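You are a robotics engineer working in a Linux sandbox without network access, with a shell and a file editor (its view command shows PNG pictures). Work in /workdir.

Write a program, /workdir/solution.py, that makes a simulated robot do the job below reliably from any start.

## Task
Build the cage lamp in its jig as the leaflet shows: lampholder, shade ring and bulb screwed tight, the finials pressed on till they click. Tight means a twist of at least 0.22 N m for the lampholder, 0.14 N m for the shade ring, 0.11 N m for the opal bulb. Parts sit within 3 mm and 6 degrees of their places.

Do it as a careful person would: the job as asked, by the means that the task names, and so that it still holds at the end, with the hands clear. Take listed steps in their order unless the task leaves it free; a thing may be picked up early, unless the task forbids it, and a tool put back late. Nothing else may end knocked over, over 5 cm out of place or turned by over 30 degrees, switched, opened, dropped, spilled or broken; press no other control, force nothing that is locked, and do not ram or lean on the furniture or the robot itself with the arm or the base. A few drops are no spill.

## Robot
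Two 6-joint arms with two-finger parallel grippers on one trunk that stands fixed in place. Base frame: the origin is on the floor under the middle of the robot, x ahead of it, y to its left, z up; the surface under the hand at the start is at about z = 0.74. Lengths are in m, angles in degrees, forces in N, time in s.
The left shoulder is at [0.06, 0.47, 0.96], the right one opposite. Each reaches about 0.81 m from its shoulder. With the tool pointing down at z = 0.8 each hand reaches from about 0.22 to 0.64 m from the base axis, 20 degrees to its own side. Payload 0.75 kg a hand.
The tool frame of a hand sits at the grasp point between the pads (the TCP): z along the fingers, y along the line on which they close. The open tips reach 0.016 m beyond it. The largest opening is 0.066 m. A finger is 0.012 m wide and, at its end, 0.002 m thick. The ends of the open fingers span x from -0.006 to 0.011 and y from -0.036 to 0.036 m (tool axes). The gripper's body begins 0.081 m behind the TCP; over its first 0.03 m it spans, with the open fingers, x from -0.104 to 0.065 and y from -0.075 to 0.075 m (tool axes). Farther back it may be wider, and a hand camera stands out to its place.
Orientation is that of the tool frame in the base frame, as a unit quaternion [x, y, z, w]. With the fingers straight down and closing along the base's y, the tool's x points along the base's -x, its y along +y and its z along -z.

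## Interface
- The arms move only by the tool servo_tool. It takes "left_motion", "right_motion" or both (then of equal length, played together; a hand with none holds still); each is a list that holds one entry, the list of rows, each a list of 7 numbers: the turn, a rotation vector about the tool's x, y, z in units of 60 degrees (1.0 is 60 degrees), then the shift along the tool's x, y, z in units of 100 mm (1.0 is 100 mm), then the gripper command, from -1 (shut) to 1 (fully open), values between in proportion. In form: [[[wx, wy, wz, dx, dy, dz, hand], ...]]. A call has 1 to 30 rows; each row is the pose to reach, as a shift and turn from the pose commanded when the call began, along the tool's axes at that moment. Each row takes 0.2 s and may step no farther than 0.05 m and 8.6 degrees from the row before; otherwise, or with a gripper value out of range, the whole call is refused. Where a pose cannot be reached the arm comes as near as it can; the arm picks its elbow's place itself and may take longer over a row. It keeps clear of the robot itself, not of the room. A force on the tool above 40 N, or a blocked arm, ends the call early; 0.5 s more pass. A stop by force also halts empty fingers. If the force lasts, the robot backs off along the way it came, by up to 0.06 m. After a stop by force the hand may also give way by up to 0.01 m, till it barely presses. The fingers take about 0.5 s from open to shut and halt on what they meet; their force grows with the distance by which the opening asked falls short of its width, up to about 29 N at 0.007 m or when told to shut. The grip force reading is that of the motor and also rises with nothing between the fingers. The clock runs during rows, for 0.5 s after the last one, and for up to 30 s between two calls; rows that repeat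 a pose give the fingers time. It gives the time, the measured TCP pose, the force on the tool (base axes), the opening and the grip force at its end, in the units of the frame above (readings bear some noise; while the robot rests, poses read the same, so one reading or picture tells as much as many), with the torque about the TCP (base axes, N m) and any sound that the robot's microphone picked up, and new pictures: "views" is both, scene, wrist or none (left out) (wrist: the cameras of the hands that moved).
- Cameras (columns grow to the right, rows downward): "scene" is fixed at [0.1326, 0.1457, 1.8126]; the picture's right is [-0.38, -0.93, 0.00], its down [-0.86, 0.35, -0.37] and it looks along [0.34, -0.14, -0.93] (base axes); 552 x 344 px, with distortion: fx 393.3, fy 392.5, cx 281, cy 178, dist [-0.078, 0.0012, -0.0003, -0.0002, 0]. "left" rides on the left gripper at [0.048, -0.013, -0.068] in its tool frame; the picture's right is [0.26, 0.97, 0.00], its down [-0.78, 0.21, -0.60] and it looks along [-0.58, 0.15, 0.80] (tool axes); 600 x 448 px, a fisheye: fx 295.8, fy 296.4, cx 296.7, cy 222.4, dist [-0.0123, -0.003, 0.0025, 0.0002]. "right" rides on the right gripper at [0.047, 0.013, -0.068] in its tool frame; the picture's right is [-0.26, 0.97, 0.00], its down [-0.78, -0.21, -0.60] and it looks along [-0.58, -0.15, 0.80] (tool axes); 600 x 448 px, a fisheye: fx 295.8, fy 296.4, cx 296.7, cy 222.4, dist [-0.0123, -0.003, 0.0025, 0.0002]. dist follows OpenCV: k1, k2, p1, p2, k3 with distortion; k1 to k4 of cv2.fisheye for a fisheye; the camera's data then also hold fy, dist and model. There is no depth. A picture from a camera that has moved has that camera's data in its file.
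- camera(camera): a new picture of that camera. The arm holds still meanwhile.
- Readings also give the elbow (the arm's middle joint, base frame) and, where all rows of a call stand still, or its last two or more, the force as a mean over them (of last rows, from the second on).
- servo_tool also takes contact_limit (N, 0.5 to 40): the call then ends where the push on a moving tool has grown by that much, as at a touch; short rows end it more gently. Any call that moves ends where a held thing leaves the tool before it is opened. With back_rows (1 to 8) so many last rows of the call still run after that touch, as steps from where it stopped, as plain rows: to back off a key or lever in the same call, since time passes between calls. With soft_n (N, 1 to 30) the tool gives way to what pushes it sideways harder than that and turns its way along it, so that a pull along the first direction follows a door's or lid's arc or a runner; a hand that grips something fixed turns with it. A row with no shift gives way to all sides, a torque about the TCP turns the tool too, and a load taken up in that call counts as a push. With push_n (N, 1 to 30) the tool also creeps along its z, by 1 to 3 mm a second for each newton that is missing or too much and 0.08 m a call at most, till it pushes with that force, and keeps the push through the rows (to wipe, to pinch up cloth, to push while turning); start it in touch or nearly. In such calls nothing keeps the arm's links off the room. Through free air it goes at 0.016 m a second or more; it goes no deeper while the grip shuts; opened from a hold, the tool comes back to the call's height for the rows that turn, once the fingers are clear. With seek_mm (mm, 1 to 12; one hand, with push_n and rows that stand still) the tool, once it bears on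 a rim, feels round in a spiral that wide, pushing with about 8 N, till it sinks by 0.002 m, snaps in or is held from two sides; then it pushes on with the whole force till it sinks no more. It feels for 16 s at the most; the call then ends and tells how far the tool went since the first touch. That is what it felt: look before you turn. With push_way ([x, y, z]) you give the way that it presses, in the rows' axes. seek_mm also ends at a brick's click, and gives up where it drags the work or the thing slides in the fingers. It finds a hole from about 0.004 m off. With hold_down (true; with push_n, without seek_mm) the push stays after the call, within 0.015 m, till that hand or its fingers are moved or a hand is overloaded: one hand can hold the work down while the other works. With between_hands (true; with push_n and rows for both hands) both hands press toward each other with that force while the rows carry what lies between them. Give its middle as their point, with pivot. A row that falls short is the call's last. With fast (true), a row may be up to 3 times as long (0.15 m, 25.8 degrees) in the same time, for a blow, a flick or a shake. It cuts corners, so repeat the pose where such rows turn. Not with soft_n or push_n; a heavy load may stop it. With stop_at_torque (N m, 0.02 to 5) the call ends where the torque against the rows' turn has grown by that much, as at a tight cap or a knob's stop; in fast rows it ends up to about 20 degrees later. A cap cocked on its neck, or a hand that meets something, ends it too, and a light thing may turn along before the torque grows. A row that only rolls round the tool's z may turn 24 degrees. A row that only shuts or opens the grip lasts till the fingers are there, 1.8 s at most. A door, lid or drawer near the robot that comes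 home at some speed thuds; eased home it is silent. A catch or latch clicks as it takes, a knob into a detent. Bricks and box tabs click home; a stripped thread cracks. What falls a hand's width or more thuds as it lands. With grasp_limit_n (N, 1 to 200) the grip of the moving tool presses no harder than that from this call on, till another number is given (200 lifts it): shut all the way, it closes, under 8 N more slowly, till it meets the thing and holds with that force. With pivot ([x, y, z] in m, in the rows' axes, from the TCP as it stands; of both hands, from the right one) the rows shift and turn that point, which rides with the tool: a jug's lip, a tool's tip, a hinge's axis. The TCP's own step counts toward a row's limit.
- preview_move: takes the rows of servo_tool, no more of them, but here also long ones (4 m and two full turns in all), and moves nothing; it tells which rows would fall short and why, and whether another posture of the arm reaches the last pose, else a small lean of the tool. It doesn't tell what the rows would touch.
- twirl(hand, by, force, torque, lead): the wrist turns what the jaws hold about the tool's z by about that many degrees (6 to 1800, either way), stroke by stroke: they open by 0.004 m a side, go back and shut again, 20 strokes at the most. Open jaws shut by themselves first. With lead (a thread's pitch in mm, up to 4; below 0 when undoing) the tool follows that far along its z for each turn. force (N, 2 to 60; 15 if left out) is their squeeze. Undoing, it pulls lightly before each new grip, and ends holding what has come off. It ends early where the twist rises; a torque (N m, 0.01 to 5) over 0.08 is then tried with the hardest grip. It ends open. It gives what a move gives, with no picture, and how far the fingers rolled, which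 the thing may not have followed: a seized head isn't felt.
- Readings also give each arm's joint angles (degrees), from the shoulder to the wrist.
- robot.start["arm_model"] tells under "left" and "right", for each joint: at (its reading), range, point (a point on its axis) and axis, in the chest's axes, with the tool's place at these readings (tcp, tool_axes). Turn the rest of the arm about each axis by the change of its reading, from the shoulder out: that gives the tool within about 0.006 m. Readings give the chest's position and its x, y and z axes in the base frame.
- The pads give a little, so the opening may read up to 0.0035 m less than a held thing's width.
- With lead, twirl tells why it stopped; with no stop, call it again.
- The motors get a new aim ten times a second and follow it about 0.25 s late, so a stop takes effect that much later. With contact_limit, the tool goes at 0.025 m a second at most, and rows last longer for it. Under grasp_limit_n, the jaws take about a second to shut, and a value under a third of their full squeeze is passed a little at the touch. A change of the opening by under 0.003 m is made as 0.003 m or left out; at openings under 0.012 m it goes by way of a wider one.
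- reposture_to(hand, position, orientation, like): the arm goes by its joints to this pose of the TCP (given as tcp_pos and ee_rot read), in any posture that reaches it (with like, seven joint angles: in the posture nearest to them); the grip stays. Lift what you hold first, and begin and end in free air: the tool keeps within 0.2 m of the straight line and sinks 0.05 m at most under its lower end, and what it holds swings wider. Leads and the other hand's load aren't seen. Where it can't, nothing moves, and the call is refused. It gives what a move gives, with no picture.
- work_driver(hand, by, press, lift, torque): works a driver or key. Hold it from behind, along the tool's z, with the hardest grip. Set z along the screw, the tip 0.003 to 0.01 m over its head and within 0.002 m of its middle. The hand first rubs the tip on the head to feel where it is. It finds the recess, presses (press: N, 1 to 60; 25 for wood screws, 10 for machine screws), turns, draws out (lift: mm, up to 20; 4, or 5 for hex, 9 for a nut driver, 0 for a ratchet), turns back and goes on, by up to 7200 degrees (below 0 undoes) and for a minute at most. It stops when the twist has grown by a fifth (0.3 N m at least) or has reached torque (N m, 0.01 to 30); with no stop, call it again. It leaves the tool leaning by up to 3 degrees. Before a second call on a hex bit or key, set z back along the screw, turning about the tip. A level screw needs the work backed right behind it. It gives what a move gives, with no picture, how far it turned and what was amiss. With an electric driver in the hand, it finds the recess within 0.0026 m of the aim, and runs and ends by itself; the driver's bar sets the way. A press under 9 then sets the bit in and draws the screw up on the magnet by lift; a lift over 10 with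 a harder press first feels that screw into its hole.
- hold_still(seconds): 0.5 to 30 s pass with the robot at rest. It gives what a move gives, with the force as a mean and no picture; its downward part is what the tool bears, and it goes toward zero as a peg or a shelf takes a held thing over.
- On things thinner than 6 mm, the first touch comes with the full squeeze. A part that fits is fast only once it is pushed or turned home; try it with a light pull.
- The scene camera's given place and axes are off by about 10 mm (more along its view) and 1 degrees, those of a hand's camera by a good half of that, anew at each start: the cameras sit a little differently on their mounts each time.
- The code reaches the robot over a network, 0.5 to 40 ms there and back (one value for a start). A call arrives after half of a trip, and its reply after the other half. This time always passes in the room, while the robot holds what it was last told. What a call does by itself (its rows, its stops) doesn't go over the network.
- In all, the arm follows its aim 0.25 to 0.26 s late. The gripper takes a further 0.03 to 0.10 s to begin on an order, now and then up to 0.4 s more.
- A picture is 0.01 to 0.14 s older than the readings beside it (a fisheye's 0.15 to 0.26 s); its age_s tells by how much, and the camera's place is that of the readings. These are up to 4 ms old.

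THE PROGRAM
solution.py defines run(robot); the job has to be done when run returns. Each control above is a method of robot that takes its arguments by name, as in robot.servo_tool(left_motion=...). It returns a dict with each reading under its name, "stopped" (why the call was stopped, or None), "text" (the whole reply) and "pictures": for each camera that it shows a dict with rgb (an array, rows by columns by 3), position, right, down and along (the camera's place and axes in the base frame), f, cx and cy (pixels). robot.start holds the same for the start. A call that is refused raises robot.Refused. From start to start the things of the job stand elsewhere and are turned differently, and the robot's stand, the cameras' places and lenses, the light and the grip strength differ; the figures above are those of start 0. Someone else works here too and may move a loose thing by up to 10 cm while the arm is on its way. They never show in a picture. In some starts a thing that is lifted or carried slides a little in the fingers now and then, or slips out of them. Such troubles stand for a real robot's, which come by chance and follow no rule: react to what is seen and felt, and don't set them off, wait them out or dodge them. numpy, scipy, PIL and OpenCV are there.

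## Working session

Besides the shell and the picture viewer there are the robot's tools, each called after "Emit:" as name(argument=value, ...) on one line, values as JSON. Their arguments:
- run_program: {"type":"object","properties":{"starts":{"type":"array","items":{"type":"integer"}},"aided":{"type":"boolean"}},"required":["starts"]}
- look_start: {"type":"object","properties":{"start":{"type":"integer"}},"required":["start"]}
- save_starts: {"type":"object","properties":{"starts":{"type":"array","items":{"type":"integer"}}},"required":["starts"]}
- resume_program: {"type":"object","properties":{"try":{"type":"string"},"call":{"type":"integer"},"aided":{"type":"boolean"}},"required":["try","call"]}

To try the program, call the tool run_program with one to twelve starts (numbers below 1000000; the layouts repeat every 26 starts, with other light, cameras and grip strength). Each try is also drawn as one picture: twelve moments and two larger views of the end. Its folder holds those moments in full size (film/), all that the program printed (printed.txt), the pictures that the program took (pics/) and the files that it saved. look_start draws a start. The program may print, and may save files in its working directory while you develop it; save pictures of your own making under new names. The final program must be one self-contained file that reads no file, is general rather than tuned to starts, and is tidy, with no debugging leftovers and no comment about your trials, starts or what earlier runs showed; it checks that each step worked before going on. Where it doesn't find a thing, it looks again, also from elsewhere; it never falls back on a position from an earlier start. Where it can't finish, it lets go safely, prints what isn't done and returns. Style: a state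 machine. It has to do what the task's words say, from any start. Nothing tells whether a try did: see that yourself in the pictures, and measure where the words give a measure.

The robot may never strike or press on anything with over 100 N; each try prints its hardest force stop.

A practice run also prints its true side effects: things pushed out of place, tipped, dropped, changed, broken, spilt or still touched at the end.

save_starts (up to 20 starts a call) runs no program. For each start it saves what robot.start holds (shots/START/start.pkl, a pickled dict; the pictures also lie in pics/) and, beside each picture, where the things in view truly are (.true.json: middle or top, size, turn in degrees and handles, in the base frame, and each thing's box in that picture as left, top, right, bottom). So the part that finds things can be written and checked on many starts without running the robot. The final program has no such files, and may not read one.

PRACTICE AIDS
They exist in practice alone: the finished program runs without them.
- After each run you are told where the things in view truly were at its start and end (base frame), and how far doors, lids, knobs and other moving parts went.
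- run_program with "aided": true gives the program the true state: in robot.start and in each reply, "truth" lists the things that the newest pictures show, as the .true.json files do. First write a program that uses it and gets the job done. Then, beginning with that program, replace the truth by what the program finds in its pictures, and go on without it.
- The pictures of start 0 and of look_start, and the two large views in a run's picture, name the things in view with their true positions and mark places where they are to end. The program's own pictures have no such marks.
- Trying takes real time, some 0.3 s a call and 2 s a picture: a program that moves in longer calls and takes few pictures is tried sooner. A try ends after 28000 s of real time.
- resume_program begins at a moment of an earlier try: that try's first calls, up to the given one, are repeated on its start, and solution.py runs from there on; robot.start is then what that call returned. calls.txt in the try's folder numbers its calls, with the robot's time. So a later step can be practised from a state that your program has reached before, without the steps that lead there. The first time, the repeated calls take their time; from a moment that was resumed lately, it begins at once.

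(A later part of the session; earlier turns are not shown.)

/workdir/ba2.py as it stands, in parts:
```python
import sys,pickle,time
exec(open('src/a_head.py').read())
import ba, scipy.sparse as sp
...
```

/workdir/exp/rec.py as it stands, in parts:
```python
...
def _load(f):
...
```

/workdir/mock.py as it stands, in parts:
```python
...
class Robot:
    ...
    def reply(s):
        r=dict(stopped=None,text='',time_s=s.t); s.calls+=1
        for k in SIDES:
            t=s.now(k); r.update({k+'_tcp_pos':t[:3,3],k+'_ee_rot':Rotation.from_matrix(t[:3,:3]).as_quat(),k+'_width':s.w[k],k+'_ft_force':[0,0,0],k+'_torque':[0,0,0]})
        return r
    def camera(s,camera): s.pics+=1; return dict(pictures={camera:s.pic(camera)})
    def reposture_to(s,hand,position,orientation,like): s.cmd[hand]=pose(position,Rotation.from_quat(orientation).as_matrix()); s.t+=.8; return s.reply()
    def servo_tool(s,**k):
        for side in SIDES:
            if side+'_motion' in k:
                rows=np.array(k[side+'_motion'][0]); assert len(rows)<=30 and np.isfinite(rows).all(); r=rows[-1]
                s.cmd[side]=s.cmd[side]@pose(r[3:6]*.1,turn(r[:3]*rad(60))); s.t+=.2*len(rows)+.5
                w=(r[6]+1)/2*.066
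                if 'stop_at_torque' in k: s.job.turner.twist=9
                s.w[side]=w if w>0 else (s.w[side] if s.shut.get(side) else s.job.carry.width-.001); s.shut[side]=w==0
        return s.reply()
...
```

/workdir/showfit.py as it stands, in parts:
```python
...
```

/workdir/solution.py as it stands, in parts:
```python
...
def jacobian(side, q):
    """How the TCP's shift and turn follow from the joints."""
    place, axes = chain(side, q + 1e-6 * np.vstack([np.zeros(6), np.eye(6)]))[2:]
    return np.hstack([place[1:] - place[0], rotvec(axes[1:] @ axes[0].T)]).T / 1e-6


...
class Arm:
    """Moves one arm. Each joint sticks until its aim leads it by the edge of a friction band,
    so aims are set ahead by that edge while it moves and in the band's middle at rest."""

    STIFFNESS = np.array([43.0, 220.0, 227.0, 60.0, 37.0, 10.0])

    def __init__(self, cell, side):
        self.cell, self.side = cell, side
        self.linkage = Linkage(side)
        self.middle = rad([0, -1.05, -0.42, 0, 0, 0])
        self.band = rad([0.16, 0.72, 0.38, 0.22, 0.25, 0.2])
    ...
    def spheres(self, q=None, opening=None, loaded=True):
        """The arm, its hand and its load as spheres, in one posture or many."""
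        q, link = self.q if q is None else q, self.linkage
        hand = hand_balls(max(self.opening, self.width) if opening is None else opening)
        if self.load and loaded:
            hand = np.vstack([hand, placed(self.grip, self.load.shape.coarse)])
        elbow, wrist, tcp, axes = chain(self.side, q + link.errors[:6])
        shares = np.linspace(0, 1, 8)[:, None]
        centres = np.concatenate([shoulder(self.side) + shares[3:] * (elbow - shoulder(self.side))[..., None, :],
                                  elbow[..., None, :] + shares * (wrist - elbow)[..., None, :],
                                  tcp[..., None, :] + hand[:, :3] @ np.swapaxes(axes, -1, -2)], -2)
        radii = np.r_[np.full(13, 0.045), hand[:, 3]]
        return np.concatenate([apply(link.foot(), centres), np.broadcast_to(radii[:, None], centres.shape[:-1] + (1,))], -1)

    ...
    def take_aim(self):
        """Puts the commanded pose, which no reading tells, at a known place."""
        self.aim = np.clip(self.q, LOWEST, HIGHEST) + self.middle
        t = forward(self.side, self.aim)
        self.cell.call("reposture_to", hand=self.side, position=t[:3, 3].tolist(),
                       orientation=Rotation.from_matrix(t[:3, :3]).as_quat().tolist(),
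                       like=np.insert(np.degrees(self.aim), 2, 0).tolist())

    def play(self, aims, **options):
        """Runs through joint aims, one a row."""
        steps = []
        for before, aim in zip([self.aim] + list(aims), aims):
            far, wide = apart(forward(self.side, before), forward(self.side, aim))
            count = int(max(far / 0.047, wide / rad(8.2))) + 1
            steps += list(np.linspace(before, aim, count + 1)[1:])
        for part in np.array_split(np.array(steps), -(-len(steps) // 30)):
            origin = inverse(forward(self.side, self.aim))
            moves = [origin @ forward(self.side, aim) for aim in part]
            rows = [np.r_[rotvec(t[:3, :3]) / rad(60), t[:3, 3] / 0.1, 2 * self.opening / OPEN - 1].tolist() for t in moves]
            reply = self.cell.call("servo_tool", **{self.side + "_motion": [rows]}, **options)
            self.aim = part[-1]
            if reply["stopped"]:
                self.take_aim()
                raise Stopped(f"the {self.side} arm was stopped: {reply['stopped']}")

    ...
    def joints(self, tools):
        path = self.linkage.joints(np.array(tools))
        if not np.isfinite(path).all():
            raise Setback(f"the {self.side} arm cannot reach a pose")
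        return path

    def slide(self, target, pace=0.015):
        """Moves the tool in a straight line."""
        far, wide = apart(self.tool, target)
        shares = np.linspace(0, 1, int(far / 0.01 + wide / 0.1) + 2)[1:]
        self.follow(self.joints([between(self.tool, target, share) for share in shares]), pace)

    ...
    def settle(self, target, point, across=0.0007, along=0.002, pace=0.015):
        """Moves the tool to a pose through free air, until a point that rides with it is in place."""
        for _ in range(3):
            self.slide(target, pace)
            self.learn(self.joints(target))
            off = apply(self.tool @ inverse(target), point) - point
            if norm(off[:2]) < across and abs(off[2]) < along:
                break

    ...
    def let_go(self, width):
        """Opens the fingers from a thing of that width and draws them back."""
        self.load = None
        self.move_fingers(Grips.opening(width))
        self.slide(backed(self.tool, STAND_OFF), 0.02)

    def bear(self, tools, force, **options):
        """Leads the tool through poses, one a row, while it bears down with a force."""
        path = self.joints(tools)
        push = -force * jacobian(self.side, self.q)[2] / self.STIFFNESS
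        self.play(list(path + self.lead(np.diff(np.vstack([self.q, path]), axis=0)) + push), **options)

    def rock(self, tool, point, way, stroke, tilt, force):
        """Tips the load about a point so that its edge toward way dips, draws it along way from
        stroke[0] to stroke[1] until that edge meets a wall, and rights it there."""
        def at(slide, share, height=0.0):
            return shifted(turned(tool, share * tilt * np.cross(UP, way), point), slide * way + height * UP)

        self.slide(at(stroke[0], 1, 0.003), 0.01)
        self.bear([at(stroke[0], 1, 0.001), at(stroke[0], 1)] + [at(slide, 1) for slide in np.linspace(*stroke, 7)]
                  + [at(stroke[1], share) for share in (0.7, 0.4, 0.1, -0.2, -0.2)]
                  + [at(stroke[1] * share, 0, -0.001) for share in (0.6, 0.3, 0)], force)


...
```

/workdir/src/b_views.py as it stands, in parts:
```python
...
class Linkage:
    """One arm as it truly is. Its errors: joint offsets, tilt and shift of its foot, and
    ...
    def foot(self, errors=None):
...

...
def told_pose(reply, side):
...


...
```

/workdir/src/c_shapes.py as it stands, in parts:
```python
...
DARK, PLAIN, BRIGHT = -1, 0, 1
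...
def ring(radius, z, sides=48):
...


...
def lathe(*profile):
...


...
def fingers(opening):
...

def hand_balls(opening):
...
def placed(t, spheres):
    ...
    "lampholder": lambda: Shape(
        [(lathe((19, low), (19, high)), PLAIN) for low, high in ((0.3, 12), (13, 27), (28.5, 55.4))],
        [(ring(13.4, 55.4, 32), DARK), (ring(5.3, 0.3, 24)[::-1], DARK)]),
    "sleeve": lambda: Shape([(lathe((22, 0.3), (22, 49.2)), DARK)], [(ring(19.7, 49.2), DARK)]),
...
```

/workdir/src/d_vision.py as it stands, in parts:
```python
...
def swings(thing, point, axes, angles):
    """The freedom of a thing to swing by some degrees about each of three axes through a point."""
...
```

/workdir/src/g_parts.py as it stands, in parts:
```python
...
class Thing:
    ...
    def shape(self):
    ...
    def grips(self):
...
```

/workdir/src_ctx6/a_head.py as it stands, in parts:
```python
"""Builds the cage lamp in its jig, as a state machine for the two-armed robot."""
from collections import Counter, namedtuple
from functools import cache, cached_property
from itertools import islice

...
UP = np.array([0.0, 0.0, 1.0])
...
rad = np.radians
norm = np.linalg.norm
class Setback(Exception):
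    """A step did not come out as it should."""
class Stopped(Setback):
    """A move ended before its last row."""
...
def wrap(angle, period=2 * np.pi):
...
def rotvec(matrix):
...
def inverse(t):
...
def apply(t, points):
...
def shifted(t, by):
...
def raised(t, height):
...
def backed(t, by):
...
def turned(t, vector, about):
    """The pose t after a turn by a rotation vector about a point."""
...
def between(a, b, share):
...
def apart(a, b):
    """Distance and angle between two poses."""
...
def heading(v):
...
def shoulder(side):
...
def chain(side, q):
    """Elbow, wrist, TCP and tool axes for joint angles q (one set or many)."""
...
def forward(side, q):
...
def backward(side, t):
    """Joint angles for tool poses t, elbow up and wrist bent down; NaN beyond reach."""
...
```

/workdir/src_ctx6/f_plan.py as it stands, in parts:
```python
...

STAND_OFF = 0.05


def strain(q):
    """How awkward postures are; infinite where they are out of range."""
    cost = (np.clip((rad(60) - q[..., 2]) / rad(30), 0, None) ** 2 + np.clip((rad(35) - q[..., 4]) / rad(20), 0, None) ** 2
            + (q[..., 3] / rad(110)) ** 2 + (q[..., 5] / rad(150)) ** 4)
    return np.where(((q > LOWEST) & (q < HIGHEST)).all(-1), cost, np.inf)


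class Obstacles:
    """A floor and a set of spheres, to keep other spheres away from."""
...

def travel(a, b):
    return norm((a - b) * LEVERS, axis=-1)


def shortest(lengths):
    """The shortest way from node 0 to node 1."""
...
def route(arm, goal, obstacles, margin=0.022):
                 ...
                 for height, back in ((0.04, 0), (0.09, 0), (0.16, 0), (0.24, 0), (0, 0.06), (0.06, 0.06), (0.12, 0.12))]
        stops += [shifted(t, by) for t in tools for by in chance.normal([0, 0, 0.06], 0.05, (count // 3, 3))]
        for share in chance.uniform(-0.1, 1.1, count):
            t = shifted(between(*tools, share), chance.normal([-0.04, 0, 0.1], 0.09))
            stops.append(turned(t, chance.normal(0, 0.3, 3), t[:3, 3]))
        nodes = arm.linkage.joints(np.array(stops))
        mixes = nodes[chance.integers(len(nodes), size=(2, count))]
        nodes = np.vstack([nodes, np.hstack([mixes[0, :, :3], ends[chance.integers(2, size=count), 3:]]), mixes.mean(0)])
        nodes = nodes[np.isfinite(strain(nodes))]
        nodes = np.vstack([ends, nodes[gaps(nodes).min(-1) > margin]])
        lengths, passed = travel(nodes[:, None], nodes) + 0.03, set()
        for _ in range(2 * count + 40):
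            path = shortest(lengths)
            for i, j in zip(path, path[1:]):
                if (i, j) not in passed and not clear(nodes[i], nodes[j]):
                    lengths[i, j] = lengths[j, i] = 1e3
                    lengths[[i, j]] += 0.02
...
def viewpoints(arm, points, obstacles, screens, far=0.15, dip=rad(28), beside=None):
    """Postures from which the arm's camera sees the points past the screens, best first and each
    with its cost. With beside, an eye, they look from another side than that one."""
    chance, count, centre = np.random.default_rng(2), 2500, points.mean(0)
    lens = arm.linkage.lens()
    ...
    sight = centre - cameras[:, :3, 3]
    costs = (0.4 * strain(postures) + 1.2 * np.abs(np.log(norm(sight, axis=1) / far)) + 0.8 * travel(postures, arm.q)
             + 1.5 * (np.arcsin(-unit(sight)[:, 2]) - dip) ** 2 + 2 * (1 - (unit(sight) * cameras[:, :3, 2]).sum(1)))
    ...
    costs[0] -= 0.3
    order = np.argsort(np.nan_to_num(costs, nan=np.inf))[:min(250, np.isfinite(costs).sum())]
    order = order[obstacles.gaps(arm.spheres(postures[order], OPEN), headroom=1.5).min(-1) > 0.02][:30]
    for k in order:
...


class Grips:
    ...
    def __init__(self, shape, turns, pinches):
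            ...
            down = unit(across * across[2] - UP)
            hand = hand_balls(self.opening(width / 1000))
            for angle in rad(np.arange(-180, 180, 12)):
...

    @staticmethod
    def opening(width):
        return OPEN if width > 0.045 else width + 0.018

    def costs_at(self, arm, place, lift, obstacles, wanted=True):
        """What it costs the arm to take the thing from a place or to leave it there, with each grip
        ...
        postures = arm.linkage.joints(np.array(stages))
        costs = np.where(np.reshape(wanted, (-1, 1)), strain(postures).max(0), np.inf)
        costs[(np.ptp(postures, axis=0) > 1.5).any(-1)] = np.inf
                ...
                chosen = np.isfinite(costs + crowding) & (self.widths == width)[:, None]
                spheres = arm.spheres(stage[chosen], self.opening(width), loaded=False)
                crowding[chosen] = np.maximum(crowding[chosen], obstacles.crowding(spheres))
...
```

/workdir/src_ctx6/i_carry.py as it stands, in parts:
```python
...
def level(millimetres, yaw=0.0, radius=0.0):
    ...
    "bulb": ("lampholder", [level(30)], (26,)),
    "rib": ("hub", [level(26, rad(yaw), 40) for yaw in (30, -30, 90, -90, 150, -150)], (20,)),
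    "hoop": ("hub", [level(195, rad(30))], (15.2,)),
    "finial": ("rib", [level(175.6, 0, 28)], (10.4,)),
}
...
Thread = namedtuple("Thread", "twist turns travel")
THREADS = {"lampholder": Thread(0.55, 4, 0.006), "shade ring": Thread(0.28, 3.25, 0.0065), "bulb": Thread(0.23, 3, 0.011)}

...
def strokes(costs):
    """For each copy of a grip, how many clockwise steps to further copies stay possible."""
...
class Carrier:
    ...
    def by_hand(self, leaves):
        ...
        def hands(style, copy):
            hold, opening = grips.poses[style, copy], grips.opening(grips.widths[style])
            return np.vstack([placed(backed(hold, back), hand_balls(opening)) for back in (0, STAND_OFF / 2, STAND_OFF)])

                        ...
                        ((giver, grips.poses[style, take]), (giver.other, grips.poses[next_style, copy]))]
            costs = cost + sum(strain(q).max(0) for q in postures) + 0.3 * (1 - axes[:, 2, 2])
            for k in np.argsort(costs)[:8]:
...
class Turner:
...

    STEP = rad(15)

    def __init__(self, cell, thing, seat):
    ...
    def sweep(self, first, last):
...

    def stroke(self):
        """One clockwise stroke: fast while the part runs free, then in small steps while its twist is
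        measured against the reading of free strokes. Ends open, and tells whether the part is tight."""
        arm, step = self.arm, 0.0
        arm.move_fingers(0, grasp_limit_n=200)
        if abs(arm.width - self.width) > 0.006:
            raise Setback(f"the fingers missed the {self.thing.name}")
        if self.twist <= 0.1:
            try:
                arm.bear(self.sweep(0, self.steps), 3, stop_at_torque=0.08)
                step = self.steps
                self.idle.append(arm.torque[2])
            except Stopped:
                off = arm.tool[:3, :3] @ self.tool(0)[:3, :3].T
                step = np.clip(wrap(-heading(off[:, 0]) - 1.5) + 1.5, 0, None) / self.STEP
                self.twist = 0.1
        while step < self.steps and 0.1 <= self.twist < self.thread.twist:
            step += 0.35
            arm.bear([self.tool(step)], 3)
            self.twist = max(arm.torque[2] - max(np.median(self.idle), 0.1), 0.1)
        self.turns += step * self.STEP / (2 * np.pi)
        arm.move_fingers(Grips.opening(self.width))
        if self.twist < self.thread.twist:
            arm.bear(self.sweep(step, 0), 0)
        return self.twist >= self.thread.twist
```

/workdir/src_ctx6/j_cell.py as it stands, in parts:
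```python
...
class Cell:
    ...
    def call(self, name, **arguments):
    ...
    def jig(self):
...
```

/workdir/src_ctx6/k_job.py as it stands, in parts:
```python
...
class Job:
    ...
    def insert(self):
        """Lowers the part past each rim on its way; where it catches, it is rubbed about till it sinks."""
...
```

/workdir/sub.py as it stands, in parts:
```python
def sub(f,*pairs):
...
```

```bash
cd /workdir; grep -n -B6 -A6 "left the tool" runs/*/log.txt | cut -c1-260 | head -60; grep -c "^GRASP" runs/*/log.txt
```

```text
runs/008_start19/log.txt-99-  68 camera right
runs/008_start19/log.txt-100-  FIT 0068_8_hub 1 hub 0.77/235 d[-0.1 2.4 0.0][0.0 0.0 -0.0] e[0.9 0.9 0.0 0.0 0.0 0.2] drift [-0.0 0.0 -0.2]
runs/008_start19/log.txt-101-GRASP hub (call 67, 151s, cpu 21)
runs/008_start19/log.txt-102-  69 153.2s servo r10  hold[-1.7 -1.1 -2.7][0.3 -0.4 0.3] w46.6 F[-2 -1 -1] T[0.00 -0.24 -0.07]  right joints allow a turn about the tool's z of: [240.0, -110.0]
runs/008_start19/log.txt-103-  70 154.6s servo r4  hold[0.0 0.3 -1.1][-0.1 -0.1 -0.2] w46.6 F[-5 -2 -1] T[0.03 -0.23 -0.13]  right joints allow a turn about the tool's z of: [240.0, -110.0]
runs/008_start19/log.txt-104-  71 156.0s servo r1 grasp_limit_n=200  hold[0.1 -0.3 -1.2][0.1 0.1 -0.0] w30.2 F[-2 -1 -0] T[0.15 0.10 -0.04]  right joints allow a turn about the tool's z of: [240.0, -110.0]
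runs/008_start19/log.txt:105:  72 158.0s servo r7  seat[-13.7 -141.8 -23.2][-0.0 0.8 30.8] w0.0 F[2 1 -0] T[-0.15 0.13 0.08] stopped in row 6 (right hand): the held thing left the tool; the commanded pose is now the measured one right joints allow a turn about
runs/008_start19/log.txt-106-  73 158.7s repos r  seat[-14.3 -142.0 -23.3][0.1 1.0 30.9] w0.0 F[-6 -2 -0] T[0.09 -0.24 -0.07]  
runs/008_start19/log.txt:107:  SETBACK the right arm was stopped: stopped in row 6 (right hand): the held thing left the tool; the commanded pose is now the measured one
runs/008_start19/log.txt-108-Traceback (most recent call last):
runs/008_start19/log.txt-109-  File "solution.py", line 1807, in run
runs/008_start19/log.txt-110-    job = _R['job'] = Job(r); job.run(job.survey)
runs/008_start19/log.txt-111-                              ~~~~~~~^^^^^^^^^^^^
runs/008_start19/log.txt-112-  File "solution.py", line 1552, in run
runs/008_start19/log.txt-113-    state = self.step(state)
--
runs/008_start19/log.txt-123-    ~~~~~~~~~~~^^^^^^^^^^^^^^^^^^^^^^^^^^^^^^^^^^^^^^^^^^^^^^^^^^^^^^^^^^^^^^^^^^^^^^^^^^^^
runs/008_start19/log.txt-124-  File "solution.py", line 804, in follow
runs/008_start19/log.txt-125-    self.play(aims + aims[-1:] * 2 + [path[-1] + self.middle], **options)
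runs/008_start19/log.txt-126-    ~~~~~~~~~^^^^^^^^^^^^^^^^^^^^^^^^^^^^^^^^^^^^^^^^^^^^^^^^^^^^^^^^^^^^
runs/008_start19/log.txt-127-  File "solution.py", line 790, in play
runs/008_start19/log.txt-128-    raise Setback(f"the {self.side} arm was stopped: {reply['stopped']}")
runs/008_start19/log.txt:129:<run_path>.Setback: the right arm was stopped: stopped in row 6 (right hand): the held thing left the tool; the commanded pose is now the measured one
runs/008_start19/log.txt-130-
runs/008_start0/log.txt:0
runs/008_start10/log.txt:1
runs/008_start19/log.txt:3
runs/008_start4/log.txt:4
runs/011_start0/log.txt:5
runs/011_start10/log.txt:4
runs/011_start21/log.txt:4
runs/011_start4/log.txt:2
runs/012_start0/log.txt:3
runs/013_start0/log.txt:0
runs/014_start0/log.txt:11
runs/014_start10/log.txt:4
runs/014_start4/log.txt:7
runs/014_start8/log.txt:4
```

```bash
cd /workdir; grep -h "^  [0-9]* [0-9.]*s" runs/01*/log.txt | sed 's/.*T\[[^]]*\]//' | sed 's/[0-9.]\+/N/g' | cut -c1-200 | sort | uniq -c | sort -rn | head -30
```

```text
   1460   
     11   right hand out of reach, approached as far as the arm can: row N (row N: the arm would meet the robot's body; short by N m and N degrees) 
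      5  stopped in row N (right hand): the torque grew by the amount asked; the commanded pose is now the measured one  stopped in row N (right hand): the torque grew by the amount asked; the commanded pose 
      3   right hand out of reach, approached as far as the arm can: row N (row N: joint N at its end (N is at the shoulder); short by N m and N degrees) 
      1   right hand out of reach, approached as far as the arm can: row N (row N: the arm can't take that pose from this posture; short by N m and N degrees) 
```

```bash
cd /workdir; cat sub.py; python - <<'P'
from sub import sub
sub('src/c_shapes.py',
'''        [(lathe((19, low), (19, high)), PLAIN) for low, high in ((0.3, 12), (13, 27), (28.5, 55.4))],
        [(ring(13.4, 55.4, 32), DARK), (ring(5.3, 0.3, 24)[::-1], DARK)]),''',
'''        [(lathe((19.1, 0.3), (19.1, 56)), PLAIN)],
        [(ring(13.4, 56, 32), DARK), (ring(5.3, 0.3, 24)[::-1], DARK)]),''')
P
git -C /workdir status 2>/dev/null | head -1; diff src/c_shapes.py src_ctx6/c_shapes.py
```

```text
def sub(f,*pairs):
    f='/workdir/'+f; s=open(f).read()
    for a,b in zip(pairs[::2],pairs[1::2]):
        assert s.count(a)==1,(f,a,s.count(a)); s=s.replace(a,b)
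    open(f,'w').write(s)
132c132
< RIB_PATH = np.array([(x, 0, z) for x, z in ((0, 4.4), (0, 26.3), (31.8, 46.3), (59.9, 118.8), (35.7, 154.9), (35.7, 166.3))])
---
> RIB_PATH = np.array([(x, 0, z) for x, z in ((-3.5, 4), (-3.5, 25.8), (28, 47.4), (53.2, 119), (28, 155.7), (28, 166.7))])
151,153c151,152
<     "lampholder": lambda: Shape(
<         [(lathe((19.1, 0.3), (19.1, 56)), PLAIN)],
<         [(ring(13.4, 56, 32), DARK), (ring(5.3, 0.3, 24)[::-1], DARK)]),
---
>     "lampholder": lambda: Shape([(lathe((19, 0.3), (19, 55.4)), BRIGHT)],
>                                 [(ring(13.4, 55.4, 32), DARK), (ring(5.3, 0.3, 24)[::-1], DARK)]),
158,160c157,159
<         [(bar(RIB_PATH, (0, 1, 0), 4, 5.2), DARK), (box(-5.4, 10.8, -5.2, 5.2, 0, 4.4), DARK),
<          (box(-4.7, 4.7, -1.8, 1.8, -21.4, 0), DARK), (box(28.4, 43, -2, 2, 166.3, 170.7), DARK),
<          (lathe((1.7, 170.7), (1.7, 180), (0.3, 184.5))[:, ::4] + [35.7, 0, 0], PLAIN)], spacing=1.5),
---
>         [(bar(RIB_PATH, (0, 1, 0), 4.3, 4.75), DARK), (box(-7.8, 7.8, -5.5, 5.5, 0, 4), DARK),
>          (box(-4.5, 4.5, -2, 2, -20, 0), DARK), (box(20.5, 35.5, -2, 2, 166.7, 170.8), DARK),
>          (lathe((1.8, 170.8), (1.8, 181), (0.3, 186))[:, ::4] + [28, 0, 0], PLAIN)], spacing=1.5),
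```

```bash
cd /workdir; export OMP_NUM_THREADS=1; cat > t.py <<'P'
from showfit import *
from showfit import _load
for run in ('014_start0','014_start4','014_start8','013_start0'):
    for f in sorted(glob.glob('runs/%s/fit/*.pkl'%run)):
        d=_load(f); c=d['cell']; J=inverse(c.jig.place)
        out=''
        for (t,w),p in zip(d['guesses'],d['places']):
            if t.name in('hub','cord grip') and t.seat and np.any(w):
                o=J@p; out+=' %s yaw %.1f xy %s tilt %s'%(t.name,np.degrees(wrap(heading(o[:3,0]),rad(60))),o[:3,3]*1e3,np.degrees(o[:2,2]))
        if out: print(run,f.split('/')[-1],out)
P
python t.py
```

```text
014_start0 0042_4_cordgrip.pkl  cord grip yaw -0.2 xy [-0.17  0.05 12.14] tilt [0.35 0.05]
014_start0 0053_6_collar.pkl  cord grip yaw 0.3 xy [ 0.09 -0.39 11.87] tilt [-0.24  0.56]
014_start0 0072_9_hub.pkl  cord grip yaw 0.2 xy [-0.07  0.07 11.81] tilt [-0.15  0.69]
014_start0 0082_10_hub.pkl  hub yaw -0.1 xy [ 0.19 -0.17 57.92] tilt [0.05 0.03]
014_start0 0092_12_lampholder.pkl  cord grip yaw 0.2 xy [ 0.22 -0.3  11.95] tilt [-0.26  0.24]
014_start0 0303_24_rib.pkl  hub yaw -1.8 xy [-0.25 -0.01 58.04] tilt [-0.22  0.18]
014_start0 0338_28_rib.pkl  hub yaw -0.7 xy [ 1.22 -0.42 58.77] tilt [-0.09  0.29]
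014_start0 0359_31_rib.pkl  hub yaw -0.8 xy [-0.13 -0.79 58.29] tilt [ 0.37 -0.06]
014_start0 0371_32_rib.pkl  hub yaw 0.6 xy [ 0.18 -0.56 58.  ] tilt [ 0.31 -0.03]
014_start0 0383_33_rib.pkl  hub yaw 0.4 xy [ 0.1  -0.73 58.01] tilt [ 0.44 -0.04]
014_start0 0397_34_rib.pkl  hub yaw 0.8 xy [ 0.   -0.14 57.89] tilt [0.35 0.14]
014_start0 0411_35_rib.pkl  hub yaw 0.2 xy [ 0.38 -0.04 57.7 ] tilt [0.23 0.06]
014_start4 0053_5_cordgrip.pkl  cord grip yaw -0.4 xy [ 0.18 -0.3  12.2 ] tilt [ 0.2  -0.13]
014_start4 0066_7_collar.pkl  cord grip yaw -0.1 xy [ 0.17 -0.   11.8 ] tilt [ 0.08 -0.16]
014_start4 0084_10_hub.pkl  cord grip yaw 0.2 xy [ 0.25 -0.09 11.56] tilt [-0.29 -0.01]
014_start4 0091_11_hub.pkl  hub yaw 0.1 xy [-0.22 -0.25 58.1 ] tilt [ 0.14 -0.15]
014_start4 0100_13_lampholder.pkl  cord grip yaw -0.4 xy [ 0.56  0.66 11.4 ] tilt [-0.03 -0.32]
014_start8 0048_4_cordgrip.pkl  cord grip yaw 0.2 xy [-0.11 -0.04 12.23] tilt [ 0.21 -0.01]
014_start8 0066_7_collar.pkl  cord grip yaw 0.1 xy [ 0.5   0.85 12.07] tilt [-0.57 -0.74]
014_start8 0085_10_hub.pkl  cord grip yaw 0.1 xy [ 0.62  0.69 11.6 ] tilt [-0.85 -0.01]
014_start8 0093_11_hub.pkl  hub yaw -0.1 xy [-0.32 -0.14 58.13] tilt [ 0.03 -0.  ]
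014_start8 0104_13_lampholder.pkl  cord grip yaw 0.1 xy [ 1.58  0.32 11.36] tilt [ 0.22 -0.61]
014_start8 0116_14_lampholder.pkl  cord grip yaw -0.2 xy [ 1.99 -0.17 12.29] tilt [ 1.26 -0.68]
014_start8 0127_15_lampholder.pkl  cord grip yaw -0.3 xy [ 2.18 -0.67 12.96] tilt [ 1.97 -0.34]
014_start8 0138_16_lampholder.pkl  cord grip yaw -0.2 xy [ 2.48 -0.24 13.65] tilt [ 2.68 -0.78]
014_start8 0150_17_lampholder.pkl  cord grip yaw 0.2 xy [ 2.35 -0.52 12.86] tilt [ 3.29 -0.96]
```

```bash
cd /workdir; python - <<'P'
from sub import sub
sub('src/a_head.py',
'''from collections import Counter, namedtuple
''','''from collections import Counter, namedtuple
from contextlib import suppress
''')
P
cat > src/e_arm.py <<'P'
# -------------------------------------------------------------------- arms

LOWEST, HIGHEST = rad([-150, -95, 30, -165, 12, -168]), rad([150, 66, 165, 165, 115, 168])
LEVERS = np.array([0.6, 0.6, 0.45, 0.15, 0.25, 0.12])
OPEN, STAND_OFF = 0.066, 0.05


def jacobian(side, q):
    """How the TCP's shift and turn follow from the joints."""
    place, axes = chain(side, q + 1e-6 * np.vstack([np.zeros(6), np.eye(6)]))[2:]
    return np.hstack([place[1:] - place[0], rotvec(axes[1:] @ axes[0].T)]).T / 1e-6


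def travel(a, b):
    return norm((a - b) * LEVERS, axis=-1)


def opening_for(width):
    return OPEN if width > 0.045 else width + 0.018


class Arm:
    """Moves one arm. Each joint sticks until its aim leads it by the edge of a friction band,
    so aims are set ahead by that edge while it moves and in the band's middle at rest."""

    STIFFNESS = np.array([43.0, 220.0, 227.0, 60.0, 37.0, 10.0])
    BAND = rad([0.16, 0.72, 0.38, 0.22, 0.25, 0.2])
    ASTRAY = rad([1.3, 2.3, 1.6, 2, 2, 2])

    def __init__(self, cell, side):
        self.cell, self.side = cell, side
        self.linkage = Linkage(side)
        self.middle = rad([0, -1.05, -0.42, 0, 0, 0])
        self.opening, self.load, self.grip, self.held = OPEN, None, None, None
        self.q = self.aim = self.width = self.force = self.torque = None
        self.troubles = []

    @property
    def tool(self):
        return self.linkage.tool(self.q)

    @property
    def other(self):
        return next(arm for arm in self.cell.arms if arm is not self)

    @property
    def emptied(self):
        """Whether the load has slipped out of the fingers."""
        return bool(self.load) and self.width < 0.4 * self.held

    def spheres(self, q=None, opening=None, loaded=True):
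        """The arm, its hand and its load as spheres, in one posture or many."""
        q, link = self.q if q is None else q, self.linkage
        hand = hand_balls(max(self.opening, self.width) if opening is None else opening)
        if self.load and loaded:
            hand = np.vstack([hand, placed(self.grip, self.load.shape.coarse)])
        elbow, wrist, tcp, axes = chain(self.side, q + link.errors[:6])
        shares = np.linspace(0, 1, 8)[:, None]
        centres = np.concatenate([shoulder(self.side) + shares[3:] * (elbow - shoulder(self.side))[..., None, :],
                                  elbow[..., None, :] + shares * (wrist - elbow)[..., None, :],
                                  tcp[..., None, :] + hand[:, :3] @ np.swapaxes(axes, -1, -2)], -2)
        radii = np.r_[np.full(13, 0.045), hand[:, 3]]
        return np.concatenate([apply(link.foot(), centres), np.broadcast_to(radii[:, None], centres.shape[:-1] + (1,))], -1)

    def strain(self, q):
        """How awkward postures are: infinite out of range, and higher near those that have led to trouble."""
        cost = (np.clip((rad(60) - q[..., 2]) / rad(30), 0, None) ** 2 + np.clip((rad(35) - q[..., 4]) / rad(20), 0, None) ** 2
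                + (q[..., 3] / rad(110)) ** 2 + (q[..., 5] / rad(150)) ** 4
                + sum(1.5 * np.exp(-(travel(q, trouble) / 0.08) ** 2) for trouble in self.troubles))
        return np.where(((q > LOWEST) & (q < HIGHEST)).all(-1), cost, np.inf)

    def joints(self, tools):
        path = self.linkage.joints(np.array(tools))
        if not np.isfinite(path).all():
            raise Setback(f"the {self.side} arm cannot reach a pose")
        return path

    def read(self, reply):
        self.q = backward(self.side, told_pose(reply, self.side))
        self.width = reply[self.side + "_width"]
        self.force, self.torque = (np.array(reply[self.side + key]) for key in ("_ft_force", "_torque"))
        if self.load:
            self.load.place = self.tool @ self.grip

    def led(self, q, steps=0.0):
        """The aims for postures that are reached by the given steps of the joints."""
        burden = rad([0, 0.8, 0, 0, 0, 0]) * np.clip(np.sin(q[..., 1:2]) - 0.33, -0.3, None)
        return q + self.middle - burden + (self.BAND + burden) * np.clip(steps / rad(0.01), -1, 1)

    def take_aim(self):
        """Puts the commanded pose, which no reading tells, at a known place."""
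        self.aim = self.led(np.clip(self.q, LOWEST, HIGHEST))
        t = forward(self.side, self.aim)
        with suppress(self.cell.robot.Refused):
            self.cell.call("reposture_to", hand=self.side, position=t[:3, 3].tolist(),
                           orientation=Rotation.from_matrix(t[:3, :3]).as_quat().tolist(),
                           like=np.insert(np.degrees(self.aim), 2, 0).tolist())

    def halt(self, reason):
        self.take_aim()
        raise Stopped(f"the {self.side} arm {reason}")

    def play(self, aims, **options):
        """Runs through joint aims, one a row."""
        steps = []
        for before, aim in zip([self.aim] + list(aims), aims):
            far, wide = apart(forward(self.side, before), forward(self.side, aim))
            count = int(max(far / 0.047, wide / rad(8.2))) + 1
            steps += list(np.linspace(before, aim, count + 1)[1:])
        for part in np.array_split(np.array(steps), -(-len(steps) // 30)):
            origin = inverse(forward(self.side, self.aim))
            moves = [origin @ forward(self.side, aim) for aim in part]
            rows = [np.r_[rotvec(t[:3, :3]) / rad(60), t[:3, 3] / 0.1, 2 * self.opening / OPEN - 1].tolist() for t in moves]
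            reply = self.cell.call("servo_tool", **{self.side + "_motion": [rows]}, **options)
            self.aim = part[-1]
            if self.emptied:
                self.halt(f"lost the {self.load.name}")
            if reply["stopped"]:
                self.halt(reply["stopped"])
            if "out of reach" in reply["text"]:
                self.troubles.append(self.q)
                self.halt("fell short of a pose")

    def aims_along(self, path, pace):
        """Aims that lead the arm along a path of joint angles at up to pace metres a row."""
        length = np.r_[0, np.cumsum(norm(np.diff(path, axis=0) * [0.55, 0.55, 0.4, 0.25, 0.3, 0.25], axis=1))]
        shares = np.linspace(0, 1, int(1.2 * length[-1] / pace) + 2)
        shares -= 0.5 * np.sin(2 * np.pi * shares) / (2 * np.pi)
        points = np.array([np.interp(shares * length[-1], length, column) for column in np.transpose(path)]).T
        aims = list(self.led(points[1:], np.diff(points, axis=0)))
        return aims + aims[-1:] * 2

    def follow(self, path, pace):
        self.play(self.aims_along(np.vstack([self.q, path]), pace) + [self.led(path[-1])])

    def slide(self, target, pace=0.015):
        """Moves the tool in a straight line."""
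        far, wide = apart(self.tool, target)
        shares = np.linspace(0, 1, int(far / 0.01 + wide / 0.1) + 2)[1:]
        self.follow(self.joints([between(self.tool, target, share) for share in shares]), pace)

    def arrive(self, goal):
        """Checks a move through free air, and shifts the bands' middles by a part of what it fell short."""
        if (np.abs(goal - self.q) > self.ASTRAY).any():
            self.halt("did not get to its goal")
        self.middle = self.middle + np.clip(goal - self.q, -self.BAND, self.BAND) * [0.05, 0.3, 0.2, 0.05, 0.1, 0.05]

    def settle(self, target, point):
        """Moves the tool to a pose through free air, until a point that rides with it is in place."""
        for _ in range(3):
            self.slide(target)
            self.arrive(self.joints(target))
            off = apply(self.tool @ inverse(target), point) - point
            if norm(off[:2]) < 0.0015 and abs(off[2]) < 0.002:
                break

    def move_fingers(self, opening):
        self.opening = opening
        for _ in range(2):
            with suppress(Stopped):
                return self.play([self.aim], grasp_limit_n=200)

    def take(self, thing, grip):
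        self.load, self.grip, self.held = thing, grip, self.width
        thing.place = self.tool @ grip

    def slack(self):
        """The ways that the load may have swung or slid between the pads."""
        axes = self.tool[:3, :3]
        return np.hstack([swings(self.load, self.tool[:3, 3], axes, (1.2, 3.5, 1.5)),
                          np.vstack([axes * (0.002, 0.0015, 0.002), np.zeros((3, 3))])])

    def let_go(self, width):
        """Opens the fingers from a thing of that width and draws them back."""
        self.load = None
        self.move_fingers(opening_for(width))
        self.slide(backed(self.tool, STAND_OFF), 0.02)

    def bear(self, tools, force, **options):
        """Leads the tool through poses, one a row, while it bears down with a force."""
        path = self.joints(tools)
        push = -force * jacobian(self.side, self.q)[2] / self.STIFFNESS
        self.play(list(self.led(path, np.diff(np.vstack([self.q, path]), axis=0)) + push), **options)

    def press(self, force):
        """Bears straight down with a force beyond the joints' friction, and eases off again."""
        push = -force * jacobian(self.side, self.q)[2] / self.STIFFNESS
        self.play([self.led(self.q, share * push / 10) + share * push for share in (0.3, 0.6, 0.8, 1, 1, 1, 1, 0.6, 0.3, 0)])

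    def stab(self, tool, point, way, tilt):
        """Lifts the load off a rim, tips it about a point of it so that its edge toward way dips, and
        lowers it on a slant along way."""
        tool = turned(tool, tilt * np.cross(UP, way), point)
        off, over, under = self.joints([raised(self.tool, 0.003), shifted(tool, 0.004 * UP - 0.002 * way), raised(tool, -0.006)])
        self.play(self.aims_along([self.q, off, over], 0.007) + self.aims_along([over, under], 0.004) + [self.led(under)])

    def rock(self, tool, point, way, stroke, tilt):
        """Tips the load about a point so that its edge toward way dips, draws it along way from
        stroke[0] to stroke[1] until that edge meets a wall, and rights it there."""
        def at(slide, share, height=0.0):
            return shifted(turned(tool, share * tilt * np.cross(UP, way), point), slide * way + height * UP)

        self.slide(at(stroke[0], 1, 0.003), 0.01)
        self.bear([at(stroke[0], 1, 0.001), at(stroke[0], 1)] + [at(slide, 1) for slide in np.linspace(*stroke, 7)]
                  + [at(stroke[1], share) for share in (0.7, 0.4, 0.1, -0.2, -0.2)]
                  + [at(stroke[1] * share, 0, -0.001) for share in (0.6, 0.3, 0)], 3.5)
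P
python - <<'P'
from sub import sub
sub('src/f_plan.py',
'''STAND_OFF = 0.05


def strain(q):
    """How awkward postures are; infinite where they are out of range."""
    cost = (np.clip((rad(60) - q[..., 2]) / rad(30), 0, None) ** 2 + np.clip((rad(35) - q[..., 4]) / rad(20), 0, None) ** 2
            + (q[..., 3] / rad(110)) ** 2 + (q[..., 5] / rad(150)) ** 4)
    return np.where(((q > LOWEST) & (q < HIGHEST)).all(-1), cost, np.inf)


''','',
'''def travel(a, b):
    return norm((a - b) * LEVERS, axis=-1)


''','',
'np.isfinite(strain(nodes))','np.isfinite(arm.strain(nodes))',
'0.4 * strain(postures)','0.4 * arm.strain(postures)',
'[:min(250, np.isfinite(costs).sum())]','[:min(400, np.isfinite(costs).sum())]',
'.min(-1) > 0.02][:30]','.min(-1) > 0.02][:100]',
'hand_balls(self.opening(width / 1000))','hand_balls(opening_for(width / 1000))',
'''    @staticmethod
    def opening(width):
        return OPEN if width > 0.045 else width + 0.018

''','',
'strain(postures).max(0), np.inf)','arm.strain(postures).max(0), np.inf)',
'arm.spheres(stage[chosen], self.opening(width), loaded=False)','arm.spheres(stage[chosen], opening_for(width), loaded=False)')
sub('src/i_carry.py',
'rad(yaw), 40) for yaw in (30, -30, 90, -90, 150, -150)], (20,)),','rad(yaw), 40) for yaw in (30, -30, 90, -90, 150, -150)], (21.4,)),',
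'[level(195, rad(30))], (15.2,)','[level(195.2, rad(30))], (14,)',
'[level(175.6, 0, 28)], (10.4,)','[level(175.3, 0, 35.7)], (9.2,)',
'Thread(0.55, 4, 0.006)','Thread(0.65, 4.05, 0.006)','Thread(0.28, 3.25','Thread(0.35, 3.25','Thread(0.23, 3,','Thread(0.28, 3,',
'grips.opening(grips.widths[style])','opening_for(grips.widths[style])',
'sum(strain(q).max(0) for q in postures)','sum(arm.strain(q).max(0) for arm, q in zip((giver, giver.other), postures))')
P
grep -n "Grips.opening\|\.learn\|strain(" src/*.py
```

```text
src/e_arm.py:65:    def strain(self, q):
src/f_plan.py:78:        nodes = nodes[np.isfinite(arm.strain(nodes))]
src/f_plan.py:106:    costs = (0.4 * arm.strain(postures) + 1.2 * np.abs(np.log(norm(sight, axis=1) / far)) + 0.8 * travel(postures, arm.q)
src/f_plan.py:150:        costs = np.where(np.reshape(wanted, (-1, 1)), arm.strain(postures).max(0), np.inf)
src/i_carry.py:153:            costs = cost + sum(arm.strain(q).max(0) for arm, q in zip((giver, giver.other), postures)) + 0.3 * (1 - axes[:, 2, 2])
src/i_carry.py:227:        arm.move_fingers(Grips.opening(self.width))
src/j_cell.py:81:        arm.learn(goal)
src/k_job.py:74:        arm.opening = Grips.opening(self.carry.width)
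src/k_job.py:177:            arm.learn(arm.joints(self.tool_at(rim + 0.003)))
src/k_job.py:198:        turner.arm.opening = Grips.opening(turner.width)
```

```bash
cd /workdir; python - <<'P'
from sub import sub
sub('src/e_arm.py',
'''        """Bears straight down with a force beyond the joints' friction, and eases off again."""
        push = -force * jacobian(self.side, self.q)[2] / self.STIFFNESS
        self.play([self.led(self.q, share * push / 10) + share * push for share in (0.3, 0.6, 0.8, 1, 1, 1, 1, 0.6, 0.3, 0)])
''','''        """Bears straight down with a force beyond the shoulder's friction, and eases off again."""
        push = -force * jacobian(self.side, self.q)[2] / self.STIFFNESS
        self.play([self.led(self.q, share * np.eye(6)[1]) + share * push for share in (0.3, 0.6, 0.8, 1, 1, 1, 1, 0.6, 0.3, 0)])
''')
s=open('src/i_carry.py').read()
i=s.index('    def stroke(self):')
s=s[:i]+'''    def stroke(self):
        """One clockwise stroke: fast while the part runs free, then in small steps while its twist is
        measured against the reading of free strokes. Ends open, and tells whether the part is tight."""
        arm, wanted, step = self.arm, self.thread.twist, 0.0
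        arm.move_fingers(0)
        if abs(arm.width - self.width) > 0.007:
            raise Setback(f"the fingers missed the {self.thing.name}")
        before = self.twist
        if before <= self.FREE:
            try:
                arm.bear(self.sweep(0, self.steps), 3, stop_at_torque=0.08)
                step = self.steps
                self.idle.append(arm.torque[2])
            except Stopped:
                off = arm.tool[:3, :3] @ self.tool(0)[:3, :3].T
                step = np.clip(wrap(-heading(off[:, 0]) - 1.5) + 1.5, 0, None) / self.STEP
        while step < self.steps and self.twist < wanted:
            step += max(0.1, (wanted - self.twist) / 1.5)
            arm.bear([self.tool(step)], 3)
            self.twist = arm.torque[2] - max(np.median(self.idle), 0.1)
        self.turns += step * self.STEP / (2 * np.pi)
        arm.move_fingers(opening_for(self.width))
        tight = self.twist >= wanted or min(before, self.twist) > 0.6 * wanted
        if not tight:
            arm.bear(self.sweep(step, 0), 0)
        return tight
'''
s=s.replace('''    STEP = rad(15)
''','''    STEP, FREE = rad(15), 0.1
''')
open('src/i_carry.py','w').write(s)
P
sed -n '/TIGHTEN bulb (call 27/,/VERIFY/p' runs/014_start0/log.txt | cut -c1-220 | tail -22; sed -n '/TIGHTEN lampholder (call 13/,/VERIFY/p' runs/014_start0/log.txt | cut -c1-220 | tail -22
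```

```text
TIGHTEN bulb (call 272, 712s, cpu 32)
  273 713.9s servo r1 grasp_limit_n=200  hold[9.1 1.9 6.0][-62.4 17.2 -85.3] w49.4 F[10 8 7] T[-0.43 0.33 0.11]  
  274 717.8s servo r17 stop_at_torque=0.08  hold[8.7 -0.3 8.3][8.8 23.7 12.1] w49.4 F[-9 -12 0] T[0.35 -0.15 0.10]  
  275 718.7s servo r1  hold[12.9 -1.6 10.7][10.0 24.3 11.9] w65.9 F[-10 -13 -3] T[0.08 0.05 0.03]  
  276 722.7s servo r17  hold[10.2 1.8 6.7][-62.2 17.4 -85.2] w65.9 F[-15 -10 -4] T[0.01 -0.22 -0.08]  
TIGHTEN bulb (call 276, 723s, cpu 32)
  277 724.1s servo r1 grasp_limit_n=200  hold[9.9 2.0 6.5][-62.3 17.2 -85.3] w49.4 F[5 5 5] T[-0.48 0.33 0.12]  
  278 728.4s servo r17 stop_at_torque=0.08  hold[8.7 0.6 9.4][8.8 24.0 11.9] w49.4 F[-9 -12 1] T[0.69 -0.19 0.27]  
  279 729.4s servo r1  hold[9.2 0.5 9.6][9.3 23.8 12.3] w65.9 F[3 2 3] T[0.10 0.09 0.06]  
  280 733.4s servo r17  hold[10.9 2.0 7.1][-62.0 17.2 -85.4] w65.9 F[-9 -7 -0] T[-0.05 -0.10 -0.01]  
TIGHTEN bulb (call 280, 733s, cpu 32)
  281 734.8s servo r1 grasp_limit_n=200  hold[10.7 2.2 7.2][-62.2 17.2 -85.4] w49.4 F[-14 -10 -0] T[0.26 -0.12 -0.11]  
  282 735.8s servo r17 stop_at_torque=0.08  hold[10.1 2.1 8.4][-60.9 16.8 -84.8] w48.6 F[-12 -9 -3] T[0.28 -0.76 -0.28] stopped in row 2 (right hand): the torque grew by the amount asked; the commanded pose is now the me
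  283 736.5s repos r  hold[10.1 2.1 8.5][-60.9 16.8 -84.8] w48.6 F[8 6 2] T[-0.30 0.10 -0.02]  
  SETBACK the right arm was stopped: stopped in row 2 (right hand): the torque grew by the amount asked; the commanded pose is now the measured one
  284 737.2s servo r1  hold[11.0 2.5 7.9][-58.7 16.9 -82.0] w48.6 F[14 11 6] T[-0.12 0.14 0.33]  
  285 737.9s servo r1  hold[11.6 3.7 7.6][-56.4 17.0 -79.9] w48.3 F[15 10 5] T[-0.11 0.20 0.81]  
  286 738.9s servo r1  hold[15.1 2.0 9.1][-55.0 19.3 -76.3] w65.9 F[11 10 3] T[-0.13 0.25 0.11]  
  287 739.6s servo r1  hold[15.1 2.0 9.1][-55.0 19.3 -76.3] w65.9 F[11 9 2] T[-0.07 0.23 0.10]  
  288 741.5s servo r7  hold[-16.1 -18.4 -16.8][-54.9 20.0 -76.2] w65.9 F[7 5 2] T[-0.13 0.20 0.09]  
VERIFY bulb (call 288, 742s, cpu 32)
TIGHTEN lampholder (call 132, 338s, cpu 25)
  133 339.0s servo r1 grasp_limit_n=200  hold[1.9 -0.0 4.5][-0.0 0.1 0.1] w37.3 F[6 5 5] T[-0.42 0.32 0.15]  
  134 343.8s servo r21 stop_at_torque=0.08  hold[5.4 -1.0 3.4][61.2 -0.5 137.2] w37.3 F[-10 -15 3] T[0.37 0.01 0.10]  
  135 344.7s servo r1  hold[6.8 1.6 8.7][61.5 0.7 137.1] w56.3 F[-11 -16 -2] T[0.30 -0.02 0.12]  
  136 349.5s servo r21  hold[2.1 0.7 5.1][0.2 0.3 -0.1] w56.3 F[-15 -11 -1] T[0.05 -0.16 -0.04]  
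TIGHTEN lampholder (call 136, 350s, cpu 25)
  137 350.9s servo r1 grasp_limit_n=200  hold[1.9 0.0 4.6][-0.0 0.0 -0.3] w37.3 F[-15 -12 0] T[0.17 -0.10 -0.08]  
  138 355.6s servo r21 stop_at_torque=0.08  hold[4.5 -3.9 4.1][39.1 -0.5 88.0] w37.3 F[7 9 4] T[-0.26 0.12 -0.27] stopped in row 15 (right hand): the torque grew by the amount asked; the commanded pose is now the measure
  139 356.4s repos r  hold[4.5 -3.5 4.0][38.9 -0.6 88.1] w37.3 F[-7 -7 -3] T[0.28 -0.32 0.08]  
  SETBACK the right arm was stopped: stopped in row 15 (right hand): the torque grew by the amount asked; the commanded pose is now the measured one
  140 357.1s servo r1  hold[4.0 -2.2 4.3][41.5 -0.2 92.7] w37.3 F[-5 -7 2] T[0.77 0.10 0.32]  
  141 357.8s servo r1  hold[3.8 -2.5 4.4][43.2 0.1 96.7] w37.3 F[-4 -9 3] T[0.80 0.03 0.46]  
  142 358.6s servo r1  hold[4.1 -2.5 4.4][45.2 0.5 100.7] w37.3 F[-5 -10 2] T[0.77 0.02 0.64]  
  143 359.5s servo r1  hold[4.5 -3.0 4.2][47.4 0.8 104.5] w37.4 F[-6 -12 2] T[0.56 -0.05 0.80]  
  144 360.4s servo r1  hold[6.2 0.2 8.6][47.8 0.9 107.6] w56.3 F[-6 -9 0] T[0.28 -0.04 0.09]  
  145 361.1s servo r1  hold[6.1 0.2 8.6][47.8 0.9 107.6] w56.3 F[-6 -8 -0] T[0.22 -0.02 0.05]  
  146 363.1s servo r7  hold[-21.5 17.9 -26.9][47.5 1.1 107.9] w56.3 F[4 7 1] T[-0.22 0.11 -0.08]  
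VERIFY lampholder (call 146, 363s, cpu 25)
```

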